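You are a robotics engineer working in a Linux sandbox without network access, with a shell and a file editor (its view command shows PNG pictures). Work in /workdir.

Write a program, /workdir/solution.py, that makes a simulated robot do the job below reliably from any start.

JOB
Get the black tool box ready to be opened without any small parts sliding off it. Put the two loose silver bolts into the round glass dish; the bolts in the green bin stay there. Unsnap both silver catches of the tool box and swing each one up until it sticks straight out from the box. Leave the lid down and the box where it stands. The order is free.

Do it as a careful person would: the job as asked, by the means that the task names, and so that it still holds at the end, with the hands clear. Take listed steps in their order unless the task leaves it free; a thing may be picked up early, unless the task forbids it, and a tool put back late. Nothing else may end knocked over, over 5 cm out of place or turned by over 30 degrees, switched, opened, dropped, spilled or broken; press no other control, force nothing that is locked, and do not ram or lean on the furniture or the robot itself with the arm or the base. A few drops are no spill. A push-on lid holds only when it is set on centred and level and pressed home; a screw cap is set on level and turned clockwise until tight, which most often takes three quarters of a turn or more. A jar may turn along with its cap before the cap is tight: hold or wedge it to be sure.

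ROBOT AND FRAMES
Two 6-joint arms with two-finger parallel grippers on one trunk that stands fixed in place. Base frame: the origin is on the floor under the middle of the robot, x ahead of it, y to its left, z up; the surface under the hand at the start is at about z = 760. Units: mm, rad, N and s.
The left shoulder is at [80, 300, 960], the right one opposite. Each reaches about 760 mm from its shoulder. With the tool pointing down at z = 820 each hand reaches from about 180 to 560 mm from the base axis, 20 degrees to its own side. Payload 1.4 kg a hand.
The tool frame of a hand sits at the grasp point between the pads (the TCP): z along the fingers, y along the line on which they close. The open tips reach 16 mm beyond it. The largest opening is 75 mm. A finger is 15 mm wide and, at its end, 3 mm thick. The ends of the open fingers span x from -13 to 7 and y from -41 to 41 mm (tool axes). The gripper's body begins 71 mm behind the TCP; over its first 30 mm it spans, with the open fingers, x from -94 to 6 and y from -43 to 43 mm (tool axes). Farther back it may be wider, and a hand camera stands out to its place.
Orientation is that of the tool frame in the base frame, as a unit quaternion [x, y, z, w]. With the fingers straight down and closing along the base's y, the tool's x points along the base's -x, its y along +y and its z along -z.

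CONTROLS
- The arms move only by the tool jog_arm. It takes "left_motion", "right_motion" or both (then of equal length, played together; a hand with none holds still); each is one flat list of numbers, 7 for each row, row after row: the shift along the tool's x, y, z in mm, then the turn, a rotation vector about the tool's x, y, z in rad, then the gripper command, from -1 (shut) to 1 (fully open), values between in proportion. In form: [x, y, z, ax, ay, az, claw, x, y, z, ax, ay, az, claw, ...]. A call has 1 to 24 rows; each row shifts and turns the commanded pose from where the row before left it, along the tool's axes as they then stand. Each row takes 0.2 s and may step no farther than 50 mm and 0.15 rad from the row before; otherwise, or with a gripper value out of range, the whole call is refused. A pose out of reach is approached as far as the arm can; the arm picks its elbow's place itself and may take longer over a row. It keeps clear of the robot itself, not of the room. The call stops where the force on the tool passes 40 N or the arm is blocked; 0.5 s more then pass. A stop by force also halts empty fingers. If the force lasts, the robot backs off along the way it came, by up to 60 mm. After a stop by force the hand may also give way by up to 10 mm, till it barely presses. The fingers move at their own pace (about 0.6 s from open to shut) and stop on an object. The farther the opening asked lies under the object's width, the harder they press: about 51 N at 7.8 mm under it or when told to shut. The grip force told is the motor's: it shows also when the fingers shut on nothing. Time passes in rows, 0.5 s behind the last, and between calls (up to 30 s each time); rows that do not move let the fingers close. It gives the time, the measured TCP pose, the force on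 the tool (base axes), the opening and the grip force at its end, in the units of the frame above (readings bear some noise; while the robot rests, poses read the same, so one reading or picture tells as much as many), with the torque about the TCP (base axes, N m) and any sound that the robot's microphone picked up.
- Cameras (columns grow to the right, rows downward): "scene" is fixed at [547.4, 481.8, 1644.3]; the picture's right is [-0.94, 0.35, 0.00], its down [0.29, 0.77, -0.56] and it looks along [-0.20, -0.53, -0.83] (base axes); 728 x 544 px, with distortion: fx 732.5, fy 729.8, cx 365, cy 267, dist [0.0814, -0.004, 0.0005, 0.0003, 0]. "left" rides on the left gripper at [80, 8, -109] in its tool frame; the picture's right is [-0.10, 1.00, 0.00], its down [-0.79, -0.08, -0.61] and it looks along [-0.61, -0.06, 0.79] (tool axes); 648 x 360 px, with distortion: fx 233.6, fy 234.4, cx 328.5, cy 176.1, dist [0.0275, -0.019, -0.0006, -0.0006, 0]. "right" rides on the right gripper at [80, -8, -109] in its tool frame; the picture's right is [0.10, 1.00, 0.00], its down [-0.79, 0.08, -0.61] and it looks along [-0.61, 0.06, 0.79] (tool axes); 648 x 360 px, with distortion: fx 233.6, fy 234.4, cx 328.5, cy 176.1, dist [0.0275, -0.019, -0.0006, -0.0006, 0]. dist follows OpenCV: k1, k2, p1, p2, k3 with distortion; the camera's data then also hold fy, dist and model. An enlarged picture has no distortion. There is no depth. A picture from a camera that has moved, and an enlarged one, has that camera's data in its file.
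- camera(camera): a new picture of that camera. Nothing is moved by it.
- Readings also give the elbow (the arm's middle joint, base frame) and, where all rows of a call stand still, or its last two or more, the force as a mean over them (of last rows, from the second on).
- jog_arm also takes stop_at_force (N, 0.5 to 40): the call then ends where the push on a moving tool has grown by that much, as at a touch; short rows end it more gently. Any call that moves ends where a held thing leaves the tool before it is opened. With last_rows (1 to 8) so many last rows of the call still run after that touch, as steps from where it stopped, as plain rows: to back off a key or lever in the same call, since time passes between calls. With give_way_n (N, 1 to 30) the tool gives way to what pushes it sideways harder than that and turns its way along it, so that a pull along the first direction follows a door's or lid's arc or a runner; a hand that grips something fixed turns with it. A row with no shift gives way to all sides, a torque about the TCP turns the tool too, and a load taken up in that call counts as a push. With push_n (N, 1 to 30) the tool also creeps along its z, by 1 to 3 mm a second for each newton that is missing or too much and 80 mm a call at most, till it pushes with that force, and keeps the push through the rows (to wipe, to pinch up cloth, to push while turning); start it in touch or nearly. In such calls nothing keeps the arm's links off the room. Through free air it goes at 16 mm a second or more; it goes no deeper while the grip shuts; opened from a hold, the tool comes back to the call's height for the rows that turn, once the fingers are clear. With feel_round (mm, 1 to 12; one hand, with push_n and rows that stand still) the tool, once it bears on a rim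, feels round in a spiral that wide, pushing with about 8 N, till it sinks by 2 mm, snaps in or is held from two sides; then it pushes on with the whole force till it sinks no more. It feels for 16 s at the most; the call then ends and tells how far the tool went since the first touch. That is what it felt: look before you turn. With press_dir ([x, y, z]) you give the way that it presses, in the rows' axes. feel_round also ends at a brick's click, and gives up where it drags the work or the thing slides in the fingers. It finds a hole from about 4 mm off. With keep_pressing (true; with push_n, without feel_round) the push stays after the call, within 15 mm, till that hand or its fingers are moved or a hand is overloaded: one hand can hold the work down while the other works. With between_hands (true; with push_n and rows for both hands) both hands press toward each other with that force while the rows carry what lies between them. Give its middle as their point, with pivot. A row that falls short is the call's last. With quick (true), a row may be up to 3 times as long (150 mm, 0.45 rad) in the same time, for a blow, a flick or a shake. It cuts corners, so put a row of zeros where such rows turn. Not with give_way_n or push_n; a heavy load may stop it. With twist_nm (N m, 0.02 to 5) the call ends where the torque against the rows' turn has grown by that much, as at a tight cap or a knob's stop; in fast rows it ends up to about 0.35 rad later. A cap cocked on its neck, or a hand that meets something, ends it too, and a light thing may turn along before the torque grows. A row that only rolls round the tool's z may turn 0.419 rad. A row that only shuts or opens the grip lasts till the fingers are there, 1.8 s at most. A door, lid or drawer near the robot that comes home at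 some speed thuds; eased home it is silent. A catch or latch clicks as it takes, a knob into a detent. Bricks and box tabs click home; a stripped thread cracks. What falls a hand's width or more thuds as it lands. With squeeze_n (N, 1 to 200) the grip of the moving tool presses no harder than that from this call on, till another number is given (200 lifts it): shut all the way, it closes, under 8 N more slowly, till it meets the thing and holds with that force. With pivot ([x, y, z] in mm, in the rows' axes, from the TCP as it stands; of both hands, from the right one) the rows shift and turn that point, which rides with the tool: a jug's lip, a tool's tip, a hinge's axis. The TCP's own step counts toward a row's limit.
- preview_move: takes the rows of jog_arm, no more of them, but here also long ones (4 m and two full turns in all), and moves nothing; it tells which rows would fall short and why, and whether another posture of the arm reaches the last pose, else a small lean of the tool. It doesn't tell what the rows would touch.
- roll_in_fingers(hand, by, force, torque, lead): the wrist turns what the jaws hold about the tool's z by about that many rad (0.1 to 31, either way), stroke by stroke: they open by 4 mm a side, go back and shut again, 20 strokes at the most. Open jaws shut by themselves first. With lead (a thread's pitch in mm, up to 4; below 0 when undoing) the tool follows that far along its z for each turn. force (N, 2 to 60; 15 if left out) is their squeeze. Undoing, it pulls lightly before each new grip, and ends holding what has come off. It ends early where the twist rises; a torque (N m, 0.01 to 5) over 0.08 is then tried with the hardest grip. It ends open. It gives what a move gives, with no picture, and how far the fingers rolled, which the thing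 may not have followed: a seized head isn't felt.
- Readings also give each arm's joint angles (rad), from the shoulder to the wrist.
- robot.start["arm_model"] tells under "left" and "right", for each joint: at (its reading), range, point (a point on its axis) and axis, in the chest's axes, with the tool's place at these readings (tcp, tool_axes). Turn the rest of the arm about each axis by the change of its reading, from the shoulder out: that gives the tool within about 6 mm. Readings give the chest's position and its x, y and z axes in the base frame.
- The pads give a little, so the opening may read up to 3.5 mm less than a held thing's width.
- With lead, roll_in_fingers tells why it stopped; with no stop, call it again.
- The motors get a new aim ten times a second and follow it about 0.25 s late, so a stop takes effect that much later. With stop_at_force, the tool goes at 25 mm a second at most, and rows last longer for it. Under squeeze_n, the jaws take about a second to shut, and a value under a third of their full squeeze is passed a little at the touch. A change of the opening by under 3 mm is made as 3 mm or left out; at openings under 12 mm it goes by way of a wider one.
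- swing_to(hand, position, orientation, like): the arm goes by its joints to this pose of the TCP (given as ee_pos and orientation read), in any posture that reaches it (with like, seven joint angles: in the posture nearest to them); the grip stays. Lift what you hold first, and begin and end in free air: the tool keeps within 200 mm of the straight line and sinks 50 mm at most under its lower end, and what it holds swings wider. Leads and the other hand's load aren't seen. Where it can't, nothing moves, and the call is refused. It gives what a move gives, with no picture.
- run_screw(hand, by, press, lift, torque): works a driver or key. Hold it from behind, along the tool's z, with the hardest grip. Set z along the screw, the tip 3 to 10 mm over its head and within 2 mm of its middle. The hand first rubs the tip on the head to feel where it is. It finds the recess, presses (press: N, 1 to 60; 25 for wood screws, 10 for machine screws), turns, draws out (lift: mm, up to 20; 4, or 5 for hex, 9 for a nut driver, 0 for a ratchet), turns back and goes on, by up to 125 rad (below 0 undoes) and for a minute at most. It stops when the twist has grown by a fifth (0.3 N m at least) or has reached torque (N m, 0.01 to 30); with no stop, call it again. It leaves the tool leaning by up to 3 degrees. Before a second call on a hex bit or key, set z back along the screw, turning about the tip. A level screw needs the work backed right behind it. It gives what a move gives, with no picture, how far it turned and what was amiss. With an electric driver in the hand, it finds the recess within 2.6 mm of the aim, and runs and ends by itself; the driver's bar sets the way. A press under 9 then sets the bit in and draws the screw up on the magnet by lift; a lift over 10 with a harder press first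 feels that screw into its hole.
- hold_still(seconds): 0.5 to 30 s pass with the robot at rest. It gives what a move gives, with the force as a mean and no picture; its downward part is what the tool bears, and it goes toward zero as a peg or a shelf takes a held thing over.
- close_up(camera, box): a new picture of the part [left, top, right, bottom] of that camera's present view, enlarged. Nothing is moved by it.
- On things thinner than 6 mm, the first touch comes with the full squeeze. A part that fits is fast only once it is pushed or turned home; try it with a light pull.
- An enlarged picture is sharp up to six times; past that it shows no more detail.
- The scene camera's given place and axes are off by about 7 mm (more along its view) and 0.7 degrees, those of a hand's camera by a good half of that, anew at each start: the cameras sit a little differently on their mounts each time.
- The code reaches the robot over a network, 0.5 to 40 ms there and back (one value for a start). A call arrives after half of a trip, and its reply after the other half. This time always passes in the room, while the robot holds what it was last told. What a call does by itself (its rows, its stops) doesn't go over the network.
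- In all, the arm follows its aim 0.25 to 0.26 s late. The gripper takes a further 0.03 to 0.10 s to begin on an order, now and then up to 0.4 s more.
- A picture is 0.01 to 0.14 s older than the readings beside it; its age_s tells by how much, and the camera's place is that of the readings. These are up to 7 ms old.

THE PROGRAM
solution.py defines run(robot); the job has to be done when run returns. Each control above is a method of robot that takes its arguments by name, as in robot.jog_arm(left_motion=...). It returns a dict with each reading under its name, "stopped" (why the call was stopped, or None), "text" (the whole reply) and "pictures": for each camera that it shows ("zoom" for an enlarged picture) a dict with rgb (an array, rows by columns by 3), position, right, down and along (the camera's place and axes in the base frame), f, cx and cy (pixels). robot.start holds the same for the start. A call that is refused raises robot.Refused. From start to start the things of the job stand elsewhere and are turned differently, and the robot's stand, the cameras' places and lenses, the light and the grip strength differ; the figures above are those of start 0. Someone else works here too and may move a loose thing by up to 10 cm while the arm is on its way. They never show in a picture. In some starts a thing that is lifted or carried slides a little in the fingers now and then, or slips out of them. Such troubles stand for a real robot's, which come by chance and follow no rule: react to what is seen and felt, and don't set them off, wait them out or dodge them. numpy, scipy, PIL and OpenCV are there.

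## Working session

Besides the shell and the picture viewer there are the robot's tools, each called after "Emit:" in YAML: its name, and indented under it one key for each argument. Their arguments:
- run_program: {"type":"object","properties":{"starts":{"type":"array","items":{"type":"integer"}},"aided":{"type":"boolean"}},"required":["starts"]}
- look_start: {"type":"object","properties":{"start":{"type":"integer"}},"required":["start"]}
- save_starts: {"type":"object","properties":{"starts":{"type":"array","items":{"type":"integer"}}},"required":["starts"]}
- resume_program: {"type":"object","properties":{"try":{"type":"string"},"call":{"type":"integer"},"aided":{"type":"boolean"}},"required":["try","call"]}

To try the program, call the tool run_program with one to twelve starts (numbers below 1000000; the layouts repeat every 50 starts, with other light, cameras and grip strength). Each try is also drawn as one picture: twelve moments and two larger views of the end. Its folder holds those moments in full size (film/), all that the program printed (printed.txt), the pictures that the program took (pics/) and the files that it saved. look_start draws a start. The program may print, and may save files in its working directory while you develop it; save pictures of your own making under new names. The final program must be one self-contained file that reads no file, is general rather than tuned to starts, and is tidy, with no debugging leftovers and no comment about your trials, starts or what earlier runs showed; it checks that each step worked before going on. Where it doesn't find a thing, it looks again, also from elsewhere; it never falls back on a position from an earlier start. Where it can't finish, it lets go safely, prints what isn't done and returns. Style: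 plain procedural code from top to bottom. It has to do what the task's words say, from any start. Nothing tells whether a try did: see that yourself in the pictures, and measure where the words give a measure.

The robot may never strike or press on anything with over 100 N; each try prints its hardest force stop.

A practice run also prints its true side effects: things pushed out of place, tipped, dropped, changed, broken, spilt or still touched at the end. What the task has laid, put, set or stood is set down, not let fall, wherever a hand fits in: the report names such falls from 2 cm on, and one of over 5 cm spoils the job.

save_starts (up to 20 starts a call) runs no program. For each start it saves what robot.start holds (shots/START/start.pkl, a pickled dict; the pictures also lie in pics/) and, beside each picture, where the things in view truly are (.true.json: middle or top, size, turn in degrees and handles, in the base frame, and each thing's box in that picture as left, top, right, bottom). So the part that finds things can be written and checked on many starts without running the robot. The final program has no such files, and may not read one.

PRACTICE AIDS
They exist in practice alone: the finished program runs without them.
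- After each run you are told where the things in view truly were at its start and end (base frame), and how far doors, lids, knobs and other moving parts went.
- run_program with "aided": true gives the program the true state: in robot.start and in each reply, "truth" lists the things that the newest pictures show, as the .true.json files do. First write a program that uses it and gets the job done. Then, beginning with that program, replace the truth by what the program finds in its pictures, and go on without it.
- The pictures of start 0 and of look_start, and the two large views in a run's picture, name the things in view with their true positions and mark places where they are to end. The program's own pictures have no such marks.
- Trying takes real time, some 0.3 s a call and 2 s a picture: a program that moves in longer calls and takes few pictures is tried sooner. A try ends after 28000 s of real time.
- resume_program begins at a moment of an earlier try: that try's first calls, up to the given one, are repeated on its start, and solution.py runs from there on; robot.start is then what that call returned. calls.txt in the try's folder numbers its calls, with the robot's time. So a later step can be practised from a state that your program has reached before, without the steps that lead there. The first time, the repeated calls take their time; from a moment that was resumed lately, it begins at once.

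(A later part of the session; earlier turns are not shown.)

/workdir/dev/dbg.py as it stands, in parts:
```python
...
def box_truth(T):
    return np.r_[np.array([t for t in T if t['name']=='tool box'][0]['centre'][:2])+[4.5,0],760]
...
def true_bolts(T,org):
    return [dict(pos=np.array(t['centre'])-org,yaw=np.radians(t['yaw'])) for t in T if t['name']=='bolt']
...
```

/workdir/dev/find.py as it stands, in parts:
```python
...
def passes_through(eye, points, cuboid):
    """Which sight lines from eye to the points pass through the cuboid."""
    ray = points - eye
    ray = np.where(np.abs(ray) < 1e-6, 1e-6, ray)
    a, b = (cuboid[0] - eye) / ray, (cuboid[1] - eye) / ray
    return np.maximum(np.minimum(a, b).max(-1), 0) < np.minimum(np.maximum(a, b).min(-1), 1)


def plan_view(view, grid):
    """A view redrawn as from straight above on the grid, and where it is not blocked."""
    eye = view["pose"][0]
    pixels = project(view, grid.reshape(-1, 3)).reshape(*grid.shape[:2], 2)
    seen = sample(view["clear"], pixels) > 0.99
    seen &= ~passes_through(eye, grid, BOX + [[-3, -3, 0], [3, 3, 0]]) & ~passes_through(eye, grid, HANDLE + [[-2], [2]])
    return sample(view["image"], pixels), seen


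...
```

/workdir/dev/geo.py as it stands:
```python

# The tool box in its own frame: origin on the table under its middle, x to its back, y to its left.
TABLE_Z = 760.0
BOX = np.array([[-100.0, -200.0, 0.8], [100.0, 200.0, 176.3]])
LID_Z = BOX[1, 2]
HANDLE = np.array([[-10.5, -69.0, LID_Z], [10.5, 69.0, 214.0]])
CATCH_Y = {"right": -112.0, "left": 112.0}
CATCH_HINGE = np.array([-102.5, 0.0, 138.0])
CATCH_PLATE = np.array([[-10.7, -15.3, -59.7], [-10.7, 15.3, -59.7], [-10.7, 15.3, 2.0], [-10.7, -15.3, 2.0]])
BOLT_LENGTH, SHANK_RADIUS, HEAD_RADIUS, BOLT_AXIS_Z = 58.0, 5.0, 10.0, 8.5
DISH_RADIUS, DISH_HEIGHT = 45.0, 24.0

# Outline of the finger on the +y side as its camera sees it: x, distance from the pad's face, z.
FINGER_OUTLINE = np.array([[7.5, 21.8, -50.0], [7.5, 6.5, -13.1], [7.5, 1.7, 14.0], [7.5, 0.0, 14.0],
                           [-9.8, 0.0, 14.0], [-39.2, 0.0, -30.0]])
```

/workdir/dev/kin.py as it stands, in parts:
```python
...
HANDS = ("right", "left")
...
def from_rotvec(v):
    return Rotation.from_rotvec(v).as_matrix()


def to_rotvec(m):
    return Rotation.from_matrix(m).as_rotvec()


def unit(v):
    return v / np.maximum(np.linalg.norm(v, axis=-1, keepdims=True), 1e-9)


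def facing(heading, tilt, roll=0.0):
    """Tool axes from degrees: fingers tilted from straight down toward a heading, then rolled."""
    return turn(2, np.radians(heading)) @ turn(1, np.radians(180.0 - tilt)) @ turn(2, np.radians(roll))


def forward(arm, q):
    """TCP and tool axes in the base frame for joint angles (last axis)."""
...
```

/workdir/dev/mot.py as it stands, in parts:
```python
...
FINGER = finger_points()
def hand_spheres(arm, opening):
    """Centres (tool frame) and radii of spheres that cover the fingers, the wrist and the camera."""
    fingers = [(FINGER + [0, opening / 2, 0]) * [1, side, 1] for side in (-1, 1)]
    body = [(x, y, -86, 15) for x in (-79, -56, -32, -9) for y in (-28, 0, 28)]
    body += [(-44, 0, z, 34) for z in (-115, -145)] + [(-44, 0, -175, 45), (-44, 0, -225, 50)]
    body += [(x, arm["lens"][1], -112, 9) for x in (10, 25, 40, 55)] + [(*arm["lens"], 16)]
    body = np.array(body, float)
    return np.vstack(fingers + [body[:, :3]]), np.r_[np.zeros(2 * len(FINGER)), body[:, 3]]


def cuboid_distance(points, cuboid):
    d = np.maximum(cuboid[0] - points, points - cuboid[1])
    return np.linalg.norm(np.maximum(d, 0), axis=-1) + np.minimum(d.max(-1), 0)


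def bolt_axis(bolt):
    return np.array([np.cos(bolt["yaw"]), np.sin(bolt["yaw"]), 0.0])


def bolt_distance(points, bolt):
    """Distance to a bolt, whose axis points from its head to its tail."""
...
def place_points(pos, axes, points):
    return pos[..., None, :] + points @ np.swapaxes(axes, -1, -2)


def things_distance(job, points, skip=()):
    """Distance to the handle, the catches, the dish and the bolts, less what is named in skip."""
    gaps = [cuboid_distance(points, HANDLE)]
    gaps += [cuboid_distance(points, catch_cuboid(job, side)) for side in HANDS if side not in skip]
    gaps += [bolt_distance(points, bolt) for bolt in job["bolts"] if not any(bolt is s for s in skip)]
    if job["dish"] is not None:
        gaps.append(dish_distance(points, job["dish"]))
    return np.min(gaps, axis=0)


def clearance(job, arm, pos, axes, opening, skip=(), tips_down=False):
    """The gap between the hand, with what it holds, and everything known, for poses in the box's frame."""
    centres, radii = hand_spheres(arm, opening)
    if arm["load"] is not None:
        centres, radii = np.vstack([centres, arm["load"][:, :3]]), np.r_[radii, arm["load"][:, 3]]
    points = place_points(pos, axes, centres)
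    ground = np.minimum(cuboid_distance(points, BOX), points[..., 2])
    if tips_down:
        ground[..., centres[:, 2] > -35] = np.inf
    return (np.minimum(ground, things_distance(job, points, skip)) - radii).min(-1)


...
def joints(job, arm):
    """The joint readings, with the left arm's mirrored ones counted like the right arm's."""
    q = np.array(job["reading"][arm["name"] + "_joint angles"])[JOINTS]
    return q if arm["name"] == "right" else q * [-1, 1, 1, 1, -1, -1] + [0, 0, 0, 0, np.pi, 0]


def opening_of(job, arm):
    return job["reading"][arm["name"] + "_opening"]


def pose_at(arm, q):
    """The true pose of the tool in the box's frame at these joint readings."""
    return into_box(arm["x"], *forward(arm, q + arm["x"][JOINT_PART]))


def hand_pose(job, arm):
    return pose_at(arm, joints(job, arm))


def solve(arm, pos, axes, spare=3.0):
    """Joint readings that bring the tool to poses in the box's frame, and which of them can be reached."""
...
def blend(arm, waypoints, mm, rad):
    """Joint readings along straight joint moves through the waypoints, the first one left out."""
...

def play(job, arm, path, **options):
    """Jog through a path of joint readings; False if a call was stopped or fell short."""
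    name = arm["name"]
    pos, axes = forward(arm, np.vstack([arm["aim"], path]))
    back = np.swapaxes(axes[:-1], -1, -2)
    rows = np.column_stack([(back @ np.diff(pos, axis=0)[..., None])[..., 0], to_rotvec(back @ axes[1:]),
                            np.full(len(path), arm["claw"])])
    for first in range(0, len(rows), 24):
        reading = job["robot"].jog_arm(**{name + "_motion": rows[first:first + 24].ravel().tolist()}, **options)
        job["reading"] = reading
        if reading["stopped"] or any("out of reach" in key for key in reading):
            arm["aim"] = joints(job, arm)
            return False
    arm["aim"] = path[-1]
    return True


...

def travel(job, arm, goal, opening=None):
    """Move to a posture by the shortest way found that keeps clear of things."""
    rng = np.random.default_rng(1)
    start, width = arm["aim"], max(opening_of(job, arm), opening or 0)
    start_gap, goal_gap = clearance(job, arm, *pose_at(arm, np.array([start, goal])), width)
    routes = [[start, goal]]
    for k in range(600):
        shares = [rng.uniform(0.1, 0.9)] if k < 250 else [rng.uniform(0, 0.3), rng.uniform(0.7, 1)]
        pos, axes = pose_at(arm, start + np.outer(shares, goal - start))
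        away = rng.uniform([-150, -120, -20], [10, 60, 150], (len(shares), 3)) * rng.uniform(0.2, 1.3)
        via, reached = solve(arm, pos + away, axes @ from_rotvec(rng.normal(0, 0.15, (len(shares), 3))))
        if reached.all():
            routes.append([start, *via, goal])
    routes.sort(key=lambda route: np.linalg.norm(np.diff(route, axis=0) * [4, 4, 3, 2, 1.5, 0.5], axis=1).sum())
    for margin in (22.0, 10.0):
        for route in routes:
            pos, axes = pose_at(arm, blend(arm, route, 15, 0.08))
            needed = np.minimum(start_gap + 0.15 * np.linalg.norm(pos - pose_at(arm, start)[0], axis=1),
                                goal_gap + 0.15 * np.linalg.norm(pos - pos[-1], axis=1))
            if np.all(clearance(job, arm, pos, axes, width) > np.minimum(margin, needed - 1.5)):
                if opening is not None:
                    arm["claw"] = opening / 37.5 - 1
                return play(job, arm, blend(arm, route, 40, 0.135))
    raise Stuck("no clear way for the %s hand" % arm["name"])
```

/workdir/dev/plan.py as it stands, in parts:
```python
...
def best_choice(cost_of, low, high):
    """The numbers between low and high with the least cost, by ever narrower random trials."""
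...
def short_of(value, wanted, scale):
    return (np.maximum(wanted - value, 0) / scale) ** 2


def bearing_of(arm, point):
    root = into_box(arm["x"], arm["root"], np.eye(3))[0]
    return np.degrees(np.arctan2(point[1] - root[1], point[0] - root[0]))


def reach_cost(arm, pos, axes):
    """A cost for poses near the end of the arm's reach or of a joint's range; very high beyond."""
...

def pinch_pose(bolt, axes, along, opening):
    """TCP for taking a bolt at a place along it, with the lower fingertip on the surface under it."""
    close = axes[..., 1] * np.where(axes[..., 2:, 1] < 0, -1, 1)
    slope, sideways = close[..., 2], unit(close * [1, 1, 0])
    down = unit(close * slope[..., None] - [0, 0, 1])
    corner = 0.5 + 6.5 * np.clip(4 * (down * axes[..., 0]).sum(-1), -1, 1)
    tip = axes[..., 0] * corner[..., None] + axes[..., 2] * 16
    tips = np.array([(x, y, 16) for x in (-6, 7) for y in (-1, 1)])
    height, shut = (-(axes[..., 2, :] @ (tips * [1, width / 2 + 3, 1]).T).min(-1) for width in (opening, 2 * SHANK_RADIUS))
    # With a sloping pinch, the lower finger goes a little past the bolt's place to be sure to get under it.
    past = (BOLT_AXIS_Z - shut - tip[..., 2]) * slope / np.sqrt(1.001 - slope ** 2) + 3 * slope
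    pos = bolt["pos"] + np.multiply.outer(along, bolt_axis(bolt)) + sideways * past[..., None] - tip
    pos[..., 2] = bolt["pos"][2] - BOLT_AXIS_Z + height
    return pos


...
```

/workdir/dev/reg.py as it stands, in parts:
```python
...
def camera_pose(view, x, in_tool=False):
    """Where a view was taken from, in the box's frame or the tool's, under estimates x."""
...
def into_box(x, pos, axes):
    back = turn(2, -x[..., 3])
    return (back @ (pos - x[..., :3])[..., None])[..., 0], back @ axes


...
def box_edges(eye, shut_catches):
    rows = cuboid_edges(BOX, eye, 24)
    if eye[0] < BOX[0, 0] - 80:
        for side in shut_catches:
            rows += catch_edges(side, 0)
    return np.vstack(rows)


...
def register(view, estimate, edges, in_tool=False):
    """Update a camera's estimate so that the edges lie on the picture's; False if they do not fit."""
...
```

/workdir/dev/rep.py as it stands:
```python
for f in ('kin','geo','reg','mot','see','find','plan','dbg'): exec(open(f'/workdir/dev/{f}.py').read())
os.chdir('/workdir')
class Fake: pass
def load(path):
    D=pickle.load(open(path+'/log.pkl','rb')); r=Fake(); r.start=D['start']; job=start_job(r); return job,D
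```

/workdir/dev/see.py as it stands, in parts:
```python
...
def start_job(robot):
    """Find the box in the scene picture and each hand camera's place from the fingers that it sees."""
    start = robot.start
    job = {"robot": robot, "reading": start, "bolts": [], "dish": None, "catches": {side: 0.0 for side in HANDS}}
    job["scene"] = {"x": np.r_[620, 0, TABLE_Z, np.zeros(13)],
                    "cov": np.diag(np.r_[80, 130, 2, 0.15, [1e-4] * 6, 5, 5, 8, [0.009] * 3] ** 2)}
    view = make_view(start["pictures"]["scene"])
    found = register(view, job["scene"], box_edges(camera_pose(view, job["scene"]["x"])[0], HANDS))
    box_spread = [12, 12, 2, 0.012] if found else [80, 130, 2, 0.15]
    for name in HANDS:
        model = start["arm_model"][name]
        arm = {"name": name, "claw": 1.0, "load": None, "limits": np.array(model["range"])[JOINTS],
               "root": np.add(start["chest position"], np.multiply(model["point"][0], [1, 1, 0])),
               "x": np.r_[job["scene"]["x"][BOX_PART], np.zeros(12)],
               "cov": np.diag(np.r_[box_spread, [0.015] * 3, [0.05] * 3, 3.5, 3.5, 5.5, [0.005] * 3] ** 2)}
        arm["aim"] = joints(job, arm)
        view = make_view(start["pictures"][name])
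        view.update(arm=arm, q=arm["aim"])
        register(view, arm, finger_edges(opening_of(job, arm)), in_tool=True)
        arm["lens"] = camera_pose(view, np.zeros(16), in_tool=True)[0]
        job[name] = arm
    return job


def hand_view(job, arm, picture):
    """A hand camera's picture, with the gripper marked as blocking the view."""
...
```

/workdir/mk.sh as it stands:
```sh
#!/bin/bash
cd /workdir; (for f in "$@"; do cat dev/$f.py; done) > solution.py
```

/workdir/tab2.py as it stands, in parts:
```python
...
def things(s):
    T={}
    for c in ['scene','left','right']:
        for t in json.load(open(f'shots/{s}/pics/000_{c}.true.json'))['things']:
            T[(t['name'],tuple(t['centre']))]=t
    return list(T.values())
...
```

View /tmp/m.png

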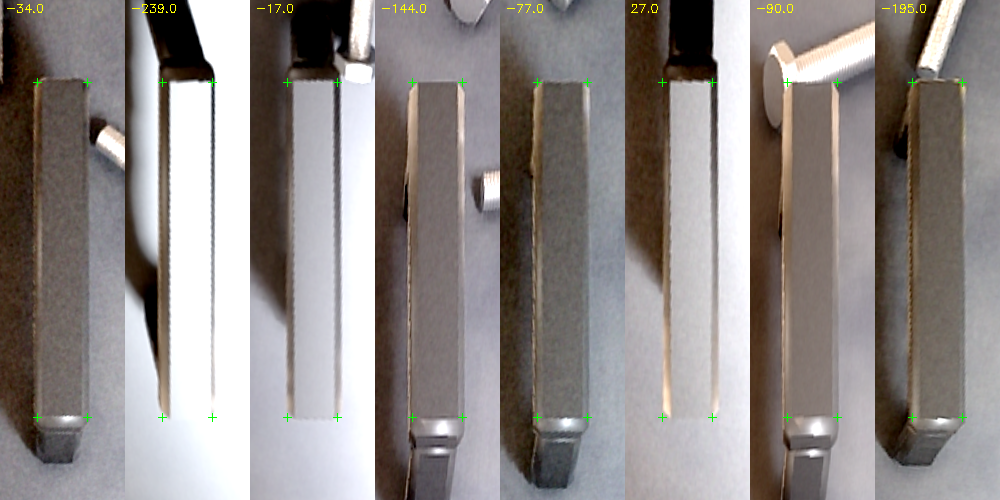

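```bash
cd /workdir; python3 - <<'E'
s=open('/workdir/dev/geo.py').read()
import re
s=re.sub(r'HANDLE = .*\n','''HANDLE = np.array([[[-11.0, -69.0, 205.0], [11.0, 69.0, 214.0]],
                   [[-8.0, -68.0, LID_Z], [8.0, -55.0, 205.0]], [[-8.0, 55.0, LID_Z], [8.0, 68.0, 205.0]]])
''',s)
open('/workdir/dev/geo.py','w').write(s)
s=open('/workdir/dev/mot.py').read()
s=s.replace("gaps = [cuboid_distance(points, HANDLE)]","gaps = [cuboid_distance(points, part) for part in HANDLE]")
open('/workdir/dev/mot.py','w').write(s)
s=open('/workdir/dev/find.py').read()
s=s.replace('''    seen &= ~passes_through(eye, grid, BOX + [[-3, -3, 0], [3, 3, 0]]) & ~passes_through(eye, grid, HANDLE + [[-2], [2]])
''','''    for part in (BOX + [[-3, -3, 0], [3, 3, 0]], *(HANDLE + [[-2], [2]])):
        seen &= ~passes_through(eye, grid, part)
''')
open('/workdir/dev/find.py','w').write(s)
s=open('/workdir/dev/mot.py').read()
s=s.replace('''    """Centres (tool frame) and radii of spheres that cover the fingers, the wrist and the camera."""
    fingers = [(FINGER + [0, opening / 2, 0]) * [1, side, 1] for side in (-1, 1)]
''','''    """Centres (tool frame) and radii of spheres that cover the fingers, the wrist, the camera and the load."""
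    finger = FINGER + np.multiply.outer(opening, [[0, 0.5, 0]])
''')
s=s.replace('''    body = np.array(body, float)
    return np.vstack(fingers + [body[:, :3]]), np.r_[np.zeros(2 * len(FINGER)), body[:, 3]]
''','''    body = np.array(body + arm["load"], float)
    centres = [finger, finger * [1, -1, 1], np.broadcast_to(body[:, :3], np.shape(opening) + (len(body), 3))]
    return np.concatenate(centres, axis=-2), np.r_[np.zeros(2 * len(FINGER)), body[:, 3]]
''')
s=s.replace('''    if arm["load"] is not None:
        centres, radii = np.vstack([centres, arm["load"][:, :3]]), np.r_[radii, arm["load"][:, 3]]
''','')
s=s.replace('''        ground[..., centres[:, 2] > -35] = np.inf
''','''        ground = np.where(centres[..., 2] > -35, np.inf, ground)
''')
open('/workdir/dev/mot.py','w').write(s)
s=open('/workdir/dev/see.py').read()
s=s.replace('"load": None','"load": []')
open('/workdir/dev/see.py','w').write(s)
s=open('/workdir/dev/plan.py').read()
a=s.index('def pinch_pose')
s=s[:a]+'''def pinch_pose(bolt, axes, along, aside, opening):
    """TCP for taking a bolt at a place along it, with the lower fingertip on the surface under it."""
    close = axes[..., 1] * np.where(axes[..., 2:, 1] < 0, -1, 1)
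    slope, sideways = close[..., 2], unit(close * [1, 1, 0])
    down = unit(close * slope[..., None] - [0, 0, 1])
    corner = 0.5 + 6.5 * np.clip(4 * (down * axes[..., 0]).sum(-1), -1, 1)
    tip = axes[..., 0] * corner[..., None] + axes[..., 2] * 16
    drop = np.maximum(6 * axes[..., 2, 0], -7 * axes[..., 2, 0]) - 16 * axes[..., 2, 2]
    tip_height = drop + slope * (SHANK_RADIUS + 3) + tip[..., 2]
    # With a sloping pinch, the lower finger goes a little past the bolt's place to be sure to get under it.
    past = (BOLT_AXIS_Z - tip_height) * slope / np.sqrt(1.001 - slope ** 2) + 3 * slope
    pos = bolt["pos"] + np.multiply.outer(along, bolt_axis(bolt)) + sideways * (past + aside)[..., None] - tip
    pos[..., 2] = bolt["pos"][2] - BOLT_AXIS_Z + drop + slope * (opening / 2 + 3)
    return pos


def plan_pinch(job, arm, bolt):
    """The best way for an arm to take a bolt."""
    bearing = bearing_of(arm, bolt["pos"])

    def axes_of(heading, tilt, roll):
        return facing(bearing + heading * np.interp(tilt, (0, 40), (3, 1)), tilt, roll)

    def cost_of(trials):
        heading, tilt, roll, along, aside, opening = trials.T
        axes = axes_of(heading, tilt, roll)
        slope = np.degrees(np.arcsin(np.abs(axes[:, 2, 1])))
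        skew = np.degrees(np.arcsin(np.abs(unit(axes[:, :, 1] * [1, 1, 0]) @ bolt_axis(bolt))))
        wide, shut = (pinch_pose(bolt, axes, along, aside, width) for width in (opening, 2 * SHANK_RADIUS))
        cost = (slope / 25) ** 2 + (skew / 22) ** 2 + ((along + 2) / 14) ** 2 + (tilt / 80) ** 2 + (aside / 4) ** 2
        cost += short_of(-slope, -52, 2) + short_of(-skew, -45, 4) + short_of(aside, 0, 4 - slope / 20)
        cost += reach_cost(arm, wide, axes) + ((opening - 34) / 20) ** 2
        k = np.argsort(cost)[:2000]
        gap = np.minimum(clearance(job, arm, wide[k], axes[k], opening[k], [bolt], tips_down=True),
                         clearance(job, arm, shut[k], axes[k], 2 * SHANK_RADIUS, [bolt], tips_down=True))
        room = bolt_distance(place_points(wide[k], axes[k], hand_spheres(arm, opening[k])[0]), bolt).min(-1)
        total = cost + 1e4
        total[k] = cost[k] + sum(short_of(mm, 8, 3) + short_of(mm, 2, 0.5) for mm in (gap, room))
        return total

    best, cost = best_choice(cost_of, (-55, 0, -118, -14, -6, 16), (55, 75, 118, 24, 6, 44))
    return {"axes": axes_of(*best[:3]), "along": best[3], "aside": best[4], "opening": best[5], "cost": cost}
'''
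open('/workdir/dev/plan.py','w').write(s)
E
cat >> dev/dbg.py <<'E'
def say_pinch(job,arm,b,P):
    axes=P['axes']; slope=np.degrees(np.arcsin(abs(axes[2,1]))); skew=np.degrees(np.arcsin(abs(unit(axes[:,1]*[1,1,0])@bolt_axis(b))))
    p=pinch_pose(b,axes,P['along'],P['aside'],P['opening']); q,ok=solve(arm,p,axes,0)
    room=bolt_distance(place_points(p,axes,hand_spheres(arm,P['opening'])[0]),b).min()
    return '%s c%.1f t%.0f sl%.0f sk%.0f s%.0f a%.0f op%.0f J5 %.0f J6 %.0f gap%.0f/%.0f'%(arm['name'][0],P['cost'],np.degrees(np.arccos(-axes[2,2])),slope,skew,P['along'],P['aside'],P['opening'],np.degrees(q[4])-90,np.degrees(q[5]),clearance(job,arm,p,axes,P['opening'],[b],True),room)
E
cat > /tmp/t8.py <<'E'
exec(open('/workdir/dev/rep.py').read())
from tab2 import things
job,D=load('runs/014_start7')
for s in range(40):
    T=things(s); org=box_truth(T); job['bolts']=true_bolts(T,org)
    for h in HANDS: job[h]['x'][:]=0; job[h]['x'][:3]=org
    for b in job['bolts']:
        o=''; t=time.time()
        for h in HANDS:
            arm=job[h]; P=plan_pinch(job,arm,b); o+=say_pinch(job,arm,b,P)+'| '
            if h=='right': c0=P['cost']
            if P['cost']<4: break
        if c0>3: print(s,b['pos'][:2].round(),round(np.degrees(b['yaw'])),o)
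print(time.time()-t)
E
python3 /tmp/t8.py
```

```text
0 [ 40. -47.] -141 r c4.5 t57 sl38 sk20 s-6 a-1 op40 J5 -22 J6 33 gap13/8| l c5.6 t43 sl4 sk35 s-14 a-1 op44 J5 -17 J6 -25 gap5/7| 
3 [56. -3.] -58 r c80.4 t63 sl56 sk15 s13 a-1 op35 J5 13 J6 76 gap-2/4| l c90.0 t67 sl51 sk18 s1 a-0 op32 J5 21 J6 67 gap-2/2| 
5 [ -22. -100.] -66 r c3.2 t75 sl19 sk28 s-5 a-0 op38 J5 -62 J6 -50 gap11/8| 
11 [-26. -30.] -98 r c3.1 t51 sl18 sk0 s6 a-2 op22 J5 -31 J6 -53 gap5/6| 
19 [ 68. -69.] 138 r c5.1 t61 sl46 sk15 s-1 a-0 op44 J5 17 J6 66 gap17/7| l c6.4 t63 sl37 sk7 s-12 a0 op39 J5 -15 J6 35 gap3/6| 
22 [ 78. -87.] 31 r c7.8 t75 sl28 sk25 s-14 a-1 op44 J5 -27 J6 -37 gap6/5| l c109.1 t66 sl50 sk3 s-14 a-4 op19 J5 -18 J6 -66 gap-2/2| 
24 [ 58. -33.] -51 r c6.0 t50 sl49 sk6 s12 a-0 op44 J5 -0 J6 79 gap8/6| l c1.1 t52 sl16 sk9 s-1 a0 op38 J5 31 J6 8 gap8/8| 
25 [ 52. -33.] 59 r c3.1 t52 sl14 sk14 s2 a-2 op38 J5 -29 J6 -8 gap5/8| 
26 [  60. -122.] 131 r c7.5 t64 sl52 sk9 s8 a-1 op42 J5 23 J6 74 gap14/5| l c8.0 t67 sl50 sk6 s16 a-1 op40 J5 -3 J6 54 gap10/6| 
34 [ 50. -81.] -9 r c5.5 t61 sl45 sk6 s-6 a-1 op43 J5 1 J6 54 gap7/8| l c79.3 t69 sl55 sk40 s-12 a-3 op35 J5 -17 J6 54 gap5/0| 
37 [ 66. -32.] 171 r c4.3 t56 sl31 sk13 s7 a-1 op32 J5 -8 J6 34 gap5/7| l c68.2 t60 sl34 sk4 s9 a-2 op39 J5 4 J6 -38 gap-1/10| 
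2.6855602264404297
```

```bash
cd /workdir; python3 - <<'E'
s=open('/workdir/dev/mot.py').read()
a=s.index('def play'); b=s.index('def travel')
s=s[:a]+'''def play(job, arm, path, openings=None, **options):
    """Jog through a path of joint readings; False if a call was stopped or fell short."""
    name = arm["name"]
    pos, axes = forward(arm, np.vstack([arm["aim"], path]))
    back = np.swapaxes(axes[:-1], -1, -2)
    openings = np.broadcast_to(arm["opening"] if openings is None else openings, len(path))
    rows = np.column_stack([(back @ np.diff(pos, axis=0)[..., None])[..., 0], to_rotvec(back @ axes[1:]),
                            np.clip(openings / 37.5 - 1, -1, 1)])
    arm["opening"] = openings[-1]
    for first in range(0, len(rows), 24):
        reading = job["robot"].jog_arm(**{name + "_motion": rows[first:first + 24].ravel().tolist()}, **options)
        job["reading"] = reading
        if reading["stopped"] or any("out of reach" in key for key in reading):
            arm.update(aim=joints(job, arm), lead=np.zeros(6))
            return False
    arm["aim"] = path[-1]
    return True


def set_opening(job, arm, opening, **options):
    play(job, arm, arm["aim"][None], opening, **options)


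def trim(job, arm, pos, axes, tolerance=1.0):
    """In free air, lead the command by what the soft joints still lack of a pose; gives what is left in mm."""
    goal = solve(arm, pos, axes)[0]
    for _ in range(4):
        if np.linalg.norm(hand_pose(job, arm)[0] - pos) < tolerance:
            break
        arm["lead"] = np.clip(arm["aim"] - joints(job, arm), -0.06, 0.06)
        play(job, arm, blend(arm, [arm["aim"], goal + arm["lead"]], 30, 0.1))
    return np.linalg.norm(hand_pose(job, arm)[0] - pos)


def glide(job, arm, pos, axes, mm=15.0, openings=None, **options):
    """Go along a straight line to a pose, with the opening changing evenly between two values if given."""
    pos0, axes0 = pose_at(arm, arm["aim"] - arm["lead"])
    spin = to_rotvec(axes0.T @ axes)
    count = 1 + int(max(np.linalg.norm(pos - pos0) / mm, np.linalg.norm(spin) * max(200 / mm, 10),
                        0 if openings is None else np.ptp(openings) / 4))
    t = np.arange(1, count + 1)[:, None] / count
    path, reached = solve(arm, pos0 + (pos - pos0) * t, axes0 @ from_rotvec(spin * t), spare=0.3)
    if openings is not None:
        openings = np.interp(t[:, 0], (0, 1), openings)
    return reached.all() and play(job, arm, path + arm["lead"], openings, **options)


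'''+s[b:]
s=s.replace('''                if opening is not None:
                    arm["claw"] = opening / 37.5 - 1
                return play(job, arm, blend(arm, route, 40, 0.135))
''','''                arm["lead"] = np.zeros(6)
                return play(job, arm, blend(arm, [arm["aim"]] + route[1:], 40, 0.135), opening)
''')
s=s.replace('start, width = arm["aim"], max(','start, width = joints(job, arm), max(')
open('/workdir/dev/mot.py','w').write(s)
s=open('/workdir/dev/see.py').read()
s=s.replace('"claw": 1.0,','"opening": 75.0, "lead": np.zeros(6),')
s+='''

def look(job, arm):
    """A new picture from a hand's camera; the box's edges in it refine where the hand is."""
    job["reading"] = job["robot"].hold_still(seconds=0.5)
    view = hand_view(job, arm, job["robot"].camera(camera=arm["name"])["pictures"][arm["name"]])
    arm["cov"] = arm["cov"] + np.diag(np.r_[0.3, 0.3, 0, 0, [0.0015] * 6, np.zeros(6)] ** 2)
    shut_catches = [side for side in HANDS if job["catches"][side] == 0]
    view["placed"] = register(view, arm, box_edges(camera_pose(view, arm["x"])[0], shut_catches))
    view["pose"] = camera_pose(view, arm["x"])
    return view
'''
open('/workdir/dev/see.py','w').write(s)
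s=open('/workdir/dev/geo.py').read()
s=s.replace("DISH_RADIUS, DISH_HEIGHT = 45.0, 24.0","DISH_RADIUS, DISH_HEIGHT, DISH_FLOOR = 45.0, 24.0, 3.0\nUP = np.array([0.0, 0.0, 1.0])")
open('/workdir/dev/geo.py','w').write(s)
s=open('/workdir/dev/plan.py').read()
s+='''

def bolt_spheres(middle, axis):
    """Rows of centre and radius that cover a bolt, head first."""
    return [(*(middle + along * axis), radius) for along, radius in ((-23, HEAD_RADIUS), (-8, 6), (8, 6), (24, 6))]


def plan_release(job, arm, opening):
    """TCP and tool axes that lay the held bolt in the dish, as level and as clear of everything as can be."""
    load, dish = np.array(arm["load"]), job["dish"]
    bearing, axis, middle = bearing_of(arm, dish), unit(load[-1, :3] - load[0, :3]), load[:, :3].mean(0)
    centres, radii = hand_spheres(arm, opening)

    def pose_of(trials):
        heading, tilt, roll = np.moveaxis(trials[..., :3], -1, 0)
        axes = facing(bearing + heading * np.interp(tilt, (0, 40), (3, 1)), tilt, roll)
        pos = dish - axes @ middle + trials[..., 3:] @ np.eye(3)[:2]
        low = centres[:, 2] > -35
        pos[..., 2] = DISH_FLOOR + 1.5 - (axes[..., 2, :] @ centres[low].T - radii[low]).min(-1)
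        return pos, axes

    def cost_of(trials):
        pos, axes = pose_of(trials)
        cost = (np.degrees(np.arcsin(axes[:, 2] @ axis)) / 8) ** 2 + (trials[:, 1] / 60) ** 2 + (trials[:, 2] / 120) ** 2
        cost += (np.degrees(np.arcsin(axes[:, 2, 1])) / 25) ** 2 + reach_cost(arm, pos, axes)
        cost += reach_cost(arm, pos + 45 * UP, axes)
        if not any(in_dish(job, bolt) for bolt in job["bolts"]):
            beside = np.cross(axes @ axis, (axes @ middle + pos - dish))[:, 2]
            cost += short_of(np.abs(beside), 8, 3)
        k = np.argsort(cost)[:2000]
        gap = clearance(job, arm, pos[k], axes[k], opening, tips_down=True)
        total = cost + 1e4
        total[k] = cost[k] + short_of(gap, 10, 3) + short_of(gap, 2, 1)
        return total

    return pose_of(best_choice(cost_of, (-55, 0, -118, -20, -20), (55, 70, 118, 20, 20))[0])


def in_dish(job, bolt):
    return job["dish"] is not None and np.linalg.norm((bolt["pos"] - job["dish"])[:2]) < DISH_RADIUS - 12


def view_posture(arm, target, out, height, tilt, side=0.0, roll=0.0):
    """A posture at a distance from the shoulder and a height, with the hand turned toward a target."""
    root = into_box(arm["x"], arm["root"], np.eye(3))[0]
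    bearing = np.radians(bearing_of(arm, target) + side)
    pos = np.r_[root[:2] + out * np.array([np.cos(bearing), np.sin(bearing)]), height]
    heading = np.degrees(np.arctan2(target[1] - pos[1], target[0] - pos[0]))
    return solve(arm, pos, facing(heading, tilt, roll))
'''
open('/workdir/dev/plan.py','w').write(s)
E
cat > dev/e8.py <<'E'
LOG=[]; MOV=[]
_play=play
def play(job,arm,path,*a,**k):
    q0=arm['aim']; r=_play(job,arm,path,*a,**k)
    MOV.append(dict(h=arm['name'],path=np.vstack([q0,path]),q=joints(job,arm),ok=r,t=job['reading']['t'],f=job['reading'][arm['name']+'_force'],op=opening_of(job,arm),tag=job.get('tag')))
    if not r: print('STOP',job.get('tag'),job['reading']['stopped'],[k for k in job['reading'] if 'reach' in k])
    return r
class Spy:
    def __init__(s,r): s.r=r; s.start=r.start; s.Refused=r.Refused; s.job=None; s.truth=r.start.get('truth')
    def __getattr__(s,n):
        f=getattr(s.r,n)
        if n not in('camera','close_up'): return f
        def g(**k):
            r=f(**k); s.truth=r.get('truth'); job=s.job
            LOG.append(dict(cam=k['camera'],tag=job.get('tag'),pic=r['pictures'][k['camera'] if n=='camera' else 'zoom'],truth=r.get('truth'),zoom=n!='camera',read={k:v for k,v in job['reading'].items() if k not in('pictures','text','truth')}))
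            return r
        return g
def sense(job):
    T=job['robot'].truth; B=[t for t in T if t['name']=='tool box']
    if B: job['org']=box_truth(T)
    for t in T:
        if t['name']=='glass dish': job['dish']=(np.array(t['centre'])-job['org'])*[1,1,0]
    return true_bolts(T,job['org'])
def calibrate(job,arm):
    s=1 if arm['name']=='right' else -1
    for tag,a in (('A',((-100,-60*s),400,150,62,8*s,0)),('B',((0,-40*s),390,300,45,-15*s,20*s))):
        job['tag']=tag; travel(job,arm,view_posture(arm,*a)[0],75); look(job,arm)
    arm['ready']=True
def above(arm,pos,axes,h):
    root=into_box(arm['x'],arm['root'],np.eye(3))[0]
    for back in (0,4,8,14,22):
        p=pos+h*UP+back*unit((root-pos)*[1,1,0]); q,ok=solve(arm,p,axes,2)
        if ok: break
    return p,q
def park(job,arm):
    travel(job,arm,solve(arm,*into_box(arm['x'],arm['root']*[0,1.1,0]+[290,0,940],facing(0,5)))[0],75)
def run(robot):
    robot=Spy(robot); job=start_job(robot); robot.job=job; R,L=job['right'],job['left']
    try: work(job,robot,R,L)
    finally: pickle.dump(dict(start=robot.start,log=LOG,mov=MOV),open('log.pkl','wb'))
def work(job,robot,R,L):
    job['bolts']=sense(job)
    calibrate(job,R)
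    job['tag']='D'; travel(job,R,view_posture(R,(-30,-340),350,310,20)[0],75); look(job,R); sense(job)
    for n in range(3):
        job['tag']='S'; robot.camera(camera='scene'); B=sense(job)
        job['bolts']=[b for b in job['bolts'] if in_dish(job,b)]+[b for b in B if not in_dish(job,b)]
        todo=[b for b in job['bolts'] if not in_dish(job,b)]
        if not todo: break
        b=min(todo,key=lambda b:b['pos'][0]); arm=R; P=plan_pinch(job,arm,b); print(say_pinch(job,arm,b,P))
        pose=lambda op: pinch_pose(b,P['axes'],P['along'],P['aside'],op); axes=P['axes']; op=P['opening']
        p,q=above(arm,pose(op),axes,45); job['tag']='H'; travel(job,arm,q,op)
        look(job,arm); t=min(sense(job),key=lambda t:np.linalg.norm(t['pos']-b['pos']))
        if np.linalg.norm(t['pos']-b['pos'])>3: print('moved'); travel(job,arm,view_posture(R,(-30,-340),350,310,20)[0],75); continue
        job['tag']='N'; p,q=above(arm,pose(op),axes,18); glide(job,arm,p,axes,8); e0=hand_pose(job,arm)[0]-p; trim(job,arm,p,axes); e1=hand_pose(job,arm)[0]-p
        look(job,arm); e2=hand_pose(job,arm)[0]-p
        job['tag']='down'; glide(job,arm,pose(op)-3*UP,axes,5); e3=hand_pose(job,arm)[0]-pose(op)
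        robot.camera(camera='right')
        job['tag']='shut'; glide(job,arm,pose(14)-3*UP,axes,5,(op,14)); glide(job,arm,pose(10)-3*UP,axes,5); set_opening(job,arm,0); e4=hand_pose(job,arm)[0]-pose(10)
        o1=opening_of(job,arm); hp,ha=hand_pose(job,arm)
        mid=(b['pos']+P['along']*bolt_axis(b)-pose(10))@axes*[1,0,1]; ax=unit(bolt_axis(b)@axes*[1,0,1])
        arm['load']=bolt_spheres(mid-P['along']*ax,ax); job['bolts']=[x for x in job['bolts'] if x is not b]
        job['tag']='lift'; glide(job,arm,above(arm,pose(10),axes,45)[0],axes,10); look(job,arm)
        print(' e',e0.round(1),e1.round(1),e2.round(1),e3.round(1),e4.round(1),'op',o1,opening_of(job,arm))
        if opening_of(job,arm)<4: arm['load']=[]; travel(job,arm,view_posture(R,(-30,-340),350,310,20)[0],75); continue
        pos,axes=plan_release(job,arm,22); job['tag']='over'; p,q=above(arm,pos,axes,45); travel(job,arm,q); d0=job['dish']; look(job,arm); sense(job); pos=pos+job['dish']-d0
        glide(job,arm,pos+26*UP,axes,8); trim(job,arm,pos+26*UP,axes); job['tag']='put'; glide(job,arm,pos,axes,6); e=hand_pose(job,arm)[0]-pos
        robot.camera(camera='right'); t0=min(sense(job),key=lambda t:np.linalg.norm(t['pos']-job['dish'])); o2=opening_of(job,arm)
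        L_=np.array(arm['load'])[:,:3]; exp=place_points(*hand_pose(job,arm),L_).mean(0); gap=clearance(job,arm,pos,axes,22,tips_down=True)
        set_opening(job,arm,22); arm['load']=[]; job['tag']='off'; glide(job,arm,above(arm,pos,axes,60)[0],axes,12); set_opening(job,arm,75); look(job,arm)
        t=min(sense(job),key=lambda t:np.linalg.norm(t['pos']-job['dish'])); job['bolts'].append(t)
        print(' put tilt%.0f gap%.0f'%(np.degrees(np.arccos(-axes[2,2])),gap),e.round(1),o2,'held-exp',(t0['pos']-exp).round(),'z',t0['pos'][2],'end',(t['pos']-job['dish']).round())
        job['tag']='D'; travel(job,R,view_posture(R,(-30,-340),350,310,20)[0],75); look(job,R)
E
./mk.sh kin geo reg mot see find plan dbg e8; python3 -c "import solution"
```

```text
(no output)
```

Emit:
run_program:
  starts: [4,2,19]
  aided: true

```text
start 4: the program ran to its end; ended at 89 s after 76 calls; force stops 0; side effects: none; picture: runs/015_start4/film.png
truly, at the start (base frame, mm): bolt middle [637.0, -166.0, 945.0], turned 42.0 degrees; glass dish middle [494.0, -378.0, 772.0], turned 143.0 degrees; bolt middle [601.0, -80.0, 945.0], turned -85.0 degrees; right tool box catch middle [469.0, -112.0, 870.0], turned to -0.0 degrees (shut 0.0, open 100.0); left tool box catch middle [469.0, 112.0, 870.0], turned to -0.0 degrees (shut 0.0, open 100.0); debug probe middle [678.0, -354.0, 764.0], turned -90.0 degrees; tool box lid middle [579.0, 0.0, 925.0], turned to -0.0 degrees (shut 0.0, open 105.0); cream debug wire middle [736.0, -269.0, 782.0]; green debug wire middle [740.0, -272.0, 785.0]; blue debug wire middle [739.0, -270.0, 780.0]; tool box middle [575.0, 0.0, 820.0], turned -90.0 degrees; purple debug wire middle [742.0, -272.0, 778.0]; orange jumper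 wire middle [759.0, -199.0, 849.0]; long white jumper wire middle [777.0, -168.0, 864.0]; pink jumper wire middle [779.0, -173.0, 859.0]; purple wire middle [782.0, -167.0, 802.0]
truly, at the end (base frame, mm): bolt middle [501.0, -359.0, 773.0], turned -14.0 degrees; glass dish middle [495.0, -378.0, 772.0], turned 143.0 degrees; bolt middle [495.0, -379.0, 773.0], turned 169.0 degrees; right tool box catch middle [469.0, -112.0, 870.0], turned to -0.0 degrees (shut 0.0, open 100.0); left tool box catch middle [469.0, 112.0, 870.0], turned to -0.0 degrees (shut 0.0, open 100.0); tool box lid middle [579.0, 0.0, 925.0], turned to -0.0 degrees (shut 0.0, open 105.0); tool box middle [576.0, 0.0, 820.0], turned -90.0 degrees; debug probe middle [678.0, -354.0, 764.0], turned -90.0 degrees; cross screwdriver middle [676.0, 584.0, 775.0], turned -89.0 degrees; orange jumper wire middle [759.0, -199.0, 849.0]; cream debug wire middle [736.0, -269.0, 782.0]; green debug wire middle [740.0, -272.0, 785.0]; blue debug wire middle [739.0, -270.0, 780.0]; USB dock middle [768.0, 85.0, 775.0], turned -90.0 degrees; purple debug wire middle [742.0, -272.0, 778.0]; long white jumper wire middle [777.0, -168.0, 864.0]
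truly, parts that move: right tool box catch turns from 0 (shut) to 100 (open) degrees: -0 at the start, -0 to -0 on the way, -0 at the end; left tool box catch turns from 0 (shut) to 100 (open) degrees: -0 at the start, -0 to -0 on the way, -0 at the end; tool box lid turns from 0 (shut) to 105 (open) degrees: -0 at the start, -0 to -0 on the way, -0 at the end
r c1.0 t48 sl14 sk5 s4 a0 op35 J5 -43 J6 -73 gap8/10
 e [ 1.2 -2.4  5.5] [-0.6  0.1  2.6] [-1.2  0.3  1.6] [2.  0.2 0.2] [ 1.3  1.6 -0.2] op 8.3 8.3
 put tilt43 gap9 [0.  0.1 1.3] 8.3 held-exp [4. 3. 0.] z 17.0 end [ 1. -2. 13.]
r c0.2 t38 sl2 sk1 s-2 a0 op34 J5 -19 J6 -27 gap47/11
 e [ 0.5 -2.4  6. ] [ 0.1  0.  -1. ] [ 0.1  0.  -0.8] [-2.1 -0.1 -2.2] [-0.1  2.1 -1.8] op 8.3 8.3
 put tilt37 gap2 [-0.6 -0.2 -0.2] 8.3 held-exp [ -5. -20.  -1.] z 13.0 end [ 0. -1. 13.]

start 2: the program crashed; ended at 43 s after 32 calls; force stops 0; side effects: bin of bolts bolt1 is still touched; picture: runs/015_start2/film.png
truly, at the start (base frame, mm): bolt middle [601.0, -50.0, 945.0], turned 124.0 degrees; glass dish middle [569.0, -349.0, 772.0], turned -47.0 degrees; bolt middle [663.0, -53.0, 945.0], turned -122.0 degrees; right tool box catch middle [569.0, -62.0, 870.0], turned to -0.0 degrees (shut 0.0, open 100.0); left tool box catch middle [569.0, 162.0, 870.0], turned to -0.0 degrees (shut 0.0, open 100.0); tool box lid middle [679.0, 50.0, 925.0], turned to -0.0 degrees (shut 0.0, open 105.0); tool box middle [675.0, 50.0, 820.0], turned -90.0 degrees; debug probe middle [778.0, -304.0, 764.0], turned -90.0 degrees
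truly, at the end (base frame, mm): bolt middle [565.0, -343.0, 828.0], turned -115.0 degrees; glass dish middle [569.0, -349.0, 772.0], turned -47.0 degrees; bolt middle [663.0, -53.0, 945.0], turned -122.0 degrees; right tool box catch middle [569.0, -62.0, 870.0], turned to -0.0 degrees (shut 0.0, open 100.0); left tool box catch middle [569.0, 162.0, 870.0], turned to -0.0 degrees (shut 0.0, open 100.0); debug probe middle [778.0, -304.0, 764.0], turned -90.0 degrees; cream debug wire middle [836.0, -219.0, 782.0]; green debug wire middle [840.0, -222.0, 785.0]; blue debug wire middle [839.0, -220.0, 780.0]; purple debug wire middle [842.0, -222.0, 778.0]; red power plug middle [880.0, -395.0, 764.0], turned -90.0 degrees; orange jumper wire middle [859.0, -149.0, 849.0]; flux brush middle [769.0, -610.0, 766.0], turned -90.0 degrees; pink jumper wire middle [879.0, -123.0, 859.0]; tool box lid middle [679.0, 50.0, 925.0], turned to -0.0 degrees (shut 0.0, open 105.0); long white jumper wire middle [877.0, -118.0, 864.0]
truly, parts that move: right tool box catch turns from 0 (shut) to 100 (open) degrees: -0 at the start, -0 to -0 on the way, -0 at the end; left tool box catch turns from 0 (shut) to 100 (open) degrees: -0 at the start, -0 to -0 on the way, -0 at the end; tool box lid turns from 0 (shut) to 105 (open) degrees: -0 at the start, -0 to -0 on the way, -0 at the end
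r c1.2 t26 sl25 sk5 s-2 a-0 op35 J5 7 J6 -100 gap33/8
 e [-0.8 -1.1  6. ] [-0.   0.8  6.6] [0.2 0.5 6.6] [-0.7  0.   1.8] [1.9 0.8 3.1] op 8.5 8.5
solution.py:242: RuntimeWarning: invalid value encountered in divide
  spread = np.linalg.cholesky(np.linalg.inv(weight + 8 * slopes.T @ slopes / (len(slopes) * blur ** 2)))
solution.py:238: RuntimeWarning: invalid value encountered in cast
  column, row = (np.clip(pixels[..., i] + 0.5, 0, view["clear"].shape[1 - i] - 1).astype(int) for i in (0, 1))
Traceback (most recent call last):
  File "solution.py", line 797, in run
    try: work(job,robot,R,L)
         ~~~~^^^^^^^^^^^^^^^
  File "solution.py", line 824, in work
    pos,axes=plan_release(job,arm,22); job['tag']='over'; p,q=above(arm,pos,axes,45); travel(job,arm,q); d0=job['dish']; look(job,arm); sense(job); pos=pos+job['dish']-d0
                                                                                                                         ~~~~^^^^^^^^^
  File "solution.py", line 521, in look
    view["placed"] = register(view, arm, box_edges(camera_pose(view, arm["x"])[0], shut_catches))
                     ~~~~~~~~^^^^^^^^^^^^^^^^^^^^^^^^^^^^^^^^^^^^^^^^^^^^^^^^^^^^^^^^^^^^^^^^^^^^
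  File "solution.py", line 265, in register
    x = search_pose(view, edges[::2], prior, estimate["cov"], in_tool)
  File "solution.py", line 239, in search_pose
    fit = np.where(view["clear"][row, column] > 0, np.exp(-0.5 * (distances[bins, row, column] / blur) ** 2), 0.3)
                   ~~~~~~~~~~~~~^^^^^^^^^^^^^
IndexError: index -9223372036854775808 is out of bounds for axis 0 with size 360

start 19: the program ran to its end; ended at 95 s after 83 calls; force stops 0; side effects: none; picture: runs/015_start19/film.png
truly, at the start (base frame, mm): bolt middle [698.0, 31.0, 945.0], turned 138.0 degrees; glass dish middle [630.0, -269.0, 772.0], turned -2.0 degrees; bolt middle [581.0, -9.0, 945.0], turned -66.0 degrees; right tool box catch middle [519.0, -12.0, 870.0], turned to -0.0 degrees (shut 0.0, open 100.0); left tool box catch middle [519.0, 212.0, 870.0], turned to -0.0 degrees (shut 0.0, open 100.0); tool box lid middle [629.0, 100.0, 925.0], turned to -0.0 degrees (shut 0.0, open 105.0); tool box middle [625.0, 100.0, 820.0], turned -90.0 degrees; debug probe middle [728.0, -254.0, 764.0], turned -90.0 degrees; cream debug wire middle [786.0, -169.0, 782.0]; green debug wire middle [790.0, -172.0, 785.0]; blue debug wire middle [789.0, -170.0, 780.0]; purple debug wire middle [792.0, -172.0, 778.0]; flux brush middle [719.0, -560.0, 766.0], turned -90.0 degrees; USB dock middle [818.0, 185.0, 775.0], turned -90.0 degrees
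truly, at the end (base frame, mm): bolt middle [644.0, -264.0, 773.0], turned 116.0 degrees; glass dish middle [631.0, -269.0, 772.0], turned -1.0 degrees; bolt middle [626.0, -266.0, 772.0], turned 107.0 degrees; right tool box catch middle [519.0, -12.0, 870.0], turned to -0.0 degrees (shut 0.0, open 100.0); left tool box catch middle [519.0, 212.0, 870.0], turned to -0.0 degrees (shut 0.0, open 100.0); tool box lid middle [629.0, 100.0, 925.0], turned to -0.0 degrees (shut 0.0, open 105.0); tool box middle [626.0, 100.0, 820.0], turned -90.0 degrees; debug probe middle [728.0, -254.0, 764.0], turned -90.0 degrees; USB dock middle [818.0, 185.0, 775.0], turned -90.0 degrees
truly, parts that move: right tool box catch turns from 0 (shut) to 100 (open) degrees: -0 at the start, -0 to -0 on the way, -0 at the end; left tool box catch turns from 0 (shut) to 100 (open) degrees: -0 at the start, -0 to -0 on the way, -0 at the end; tool box lid turns from 0 (shut) to 105 (open) degrees: -0 at the start, -0 to -0 on the way, -0 at the end
r c1.1 t25 sl24 sk5 s-3 a-0 op34 J5 -6 J6 93 gap32/8
 e [ 1.6 -2.  -5.1] [-0.5  0.3  0.7] [-1.7 -0.2 -1.8] [-0.4  0.4  2.2] [ 0.1 -0.5  3.5] op 8.4 8.4
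 put tilt10 gap9 [-1.2 -0.9  1. ] 8.4 held-exp [6. 4. 1.] z 18.0 end [-5.  3. 12.]
r c4.6 t60 sl44 sk16 s-0 a-1 op41 J5 18 J6 63 gap16/7
 e [-0.7 -0.1  1.3] [-1.2 -0.8 -0.1] [-1.2 -0.8  1.3] [-0.6  0.4  2.7] [-0.5 -0.3  3.2] op 8.1 8.1
 put tilt35 gap3 [ 2.2 -0.1 10.8] 8.1 held-exp [-24.  -5. -14.] z 12.0 end [-5.  3. 12.]
```

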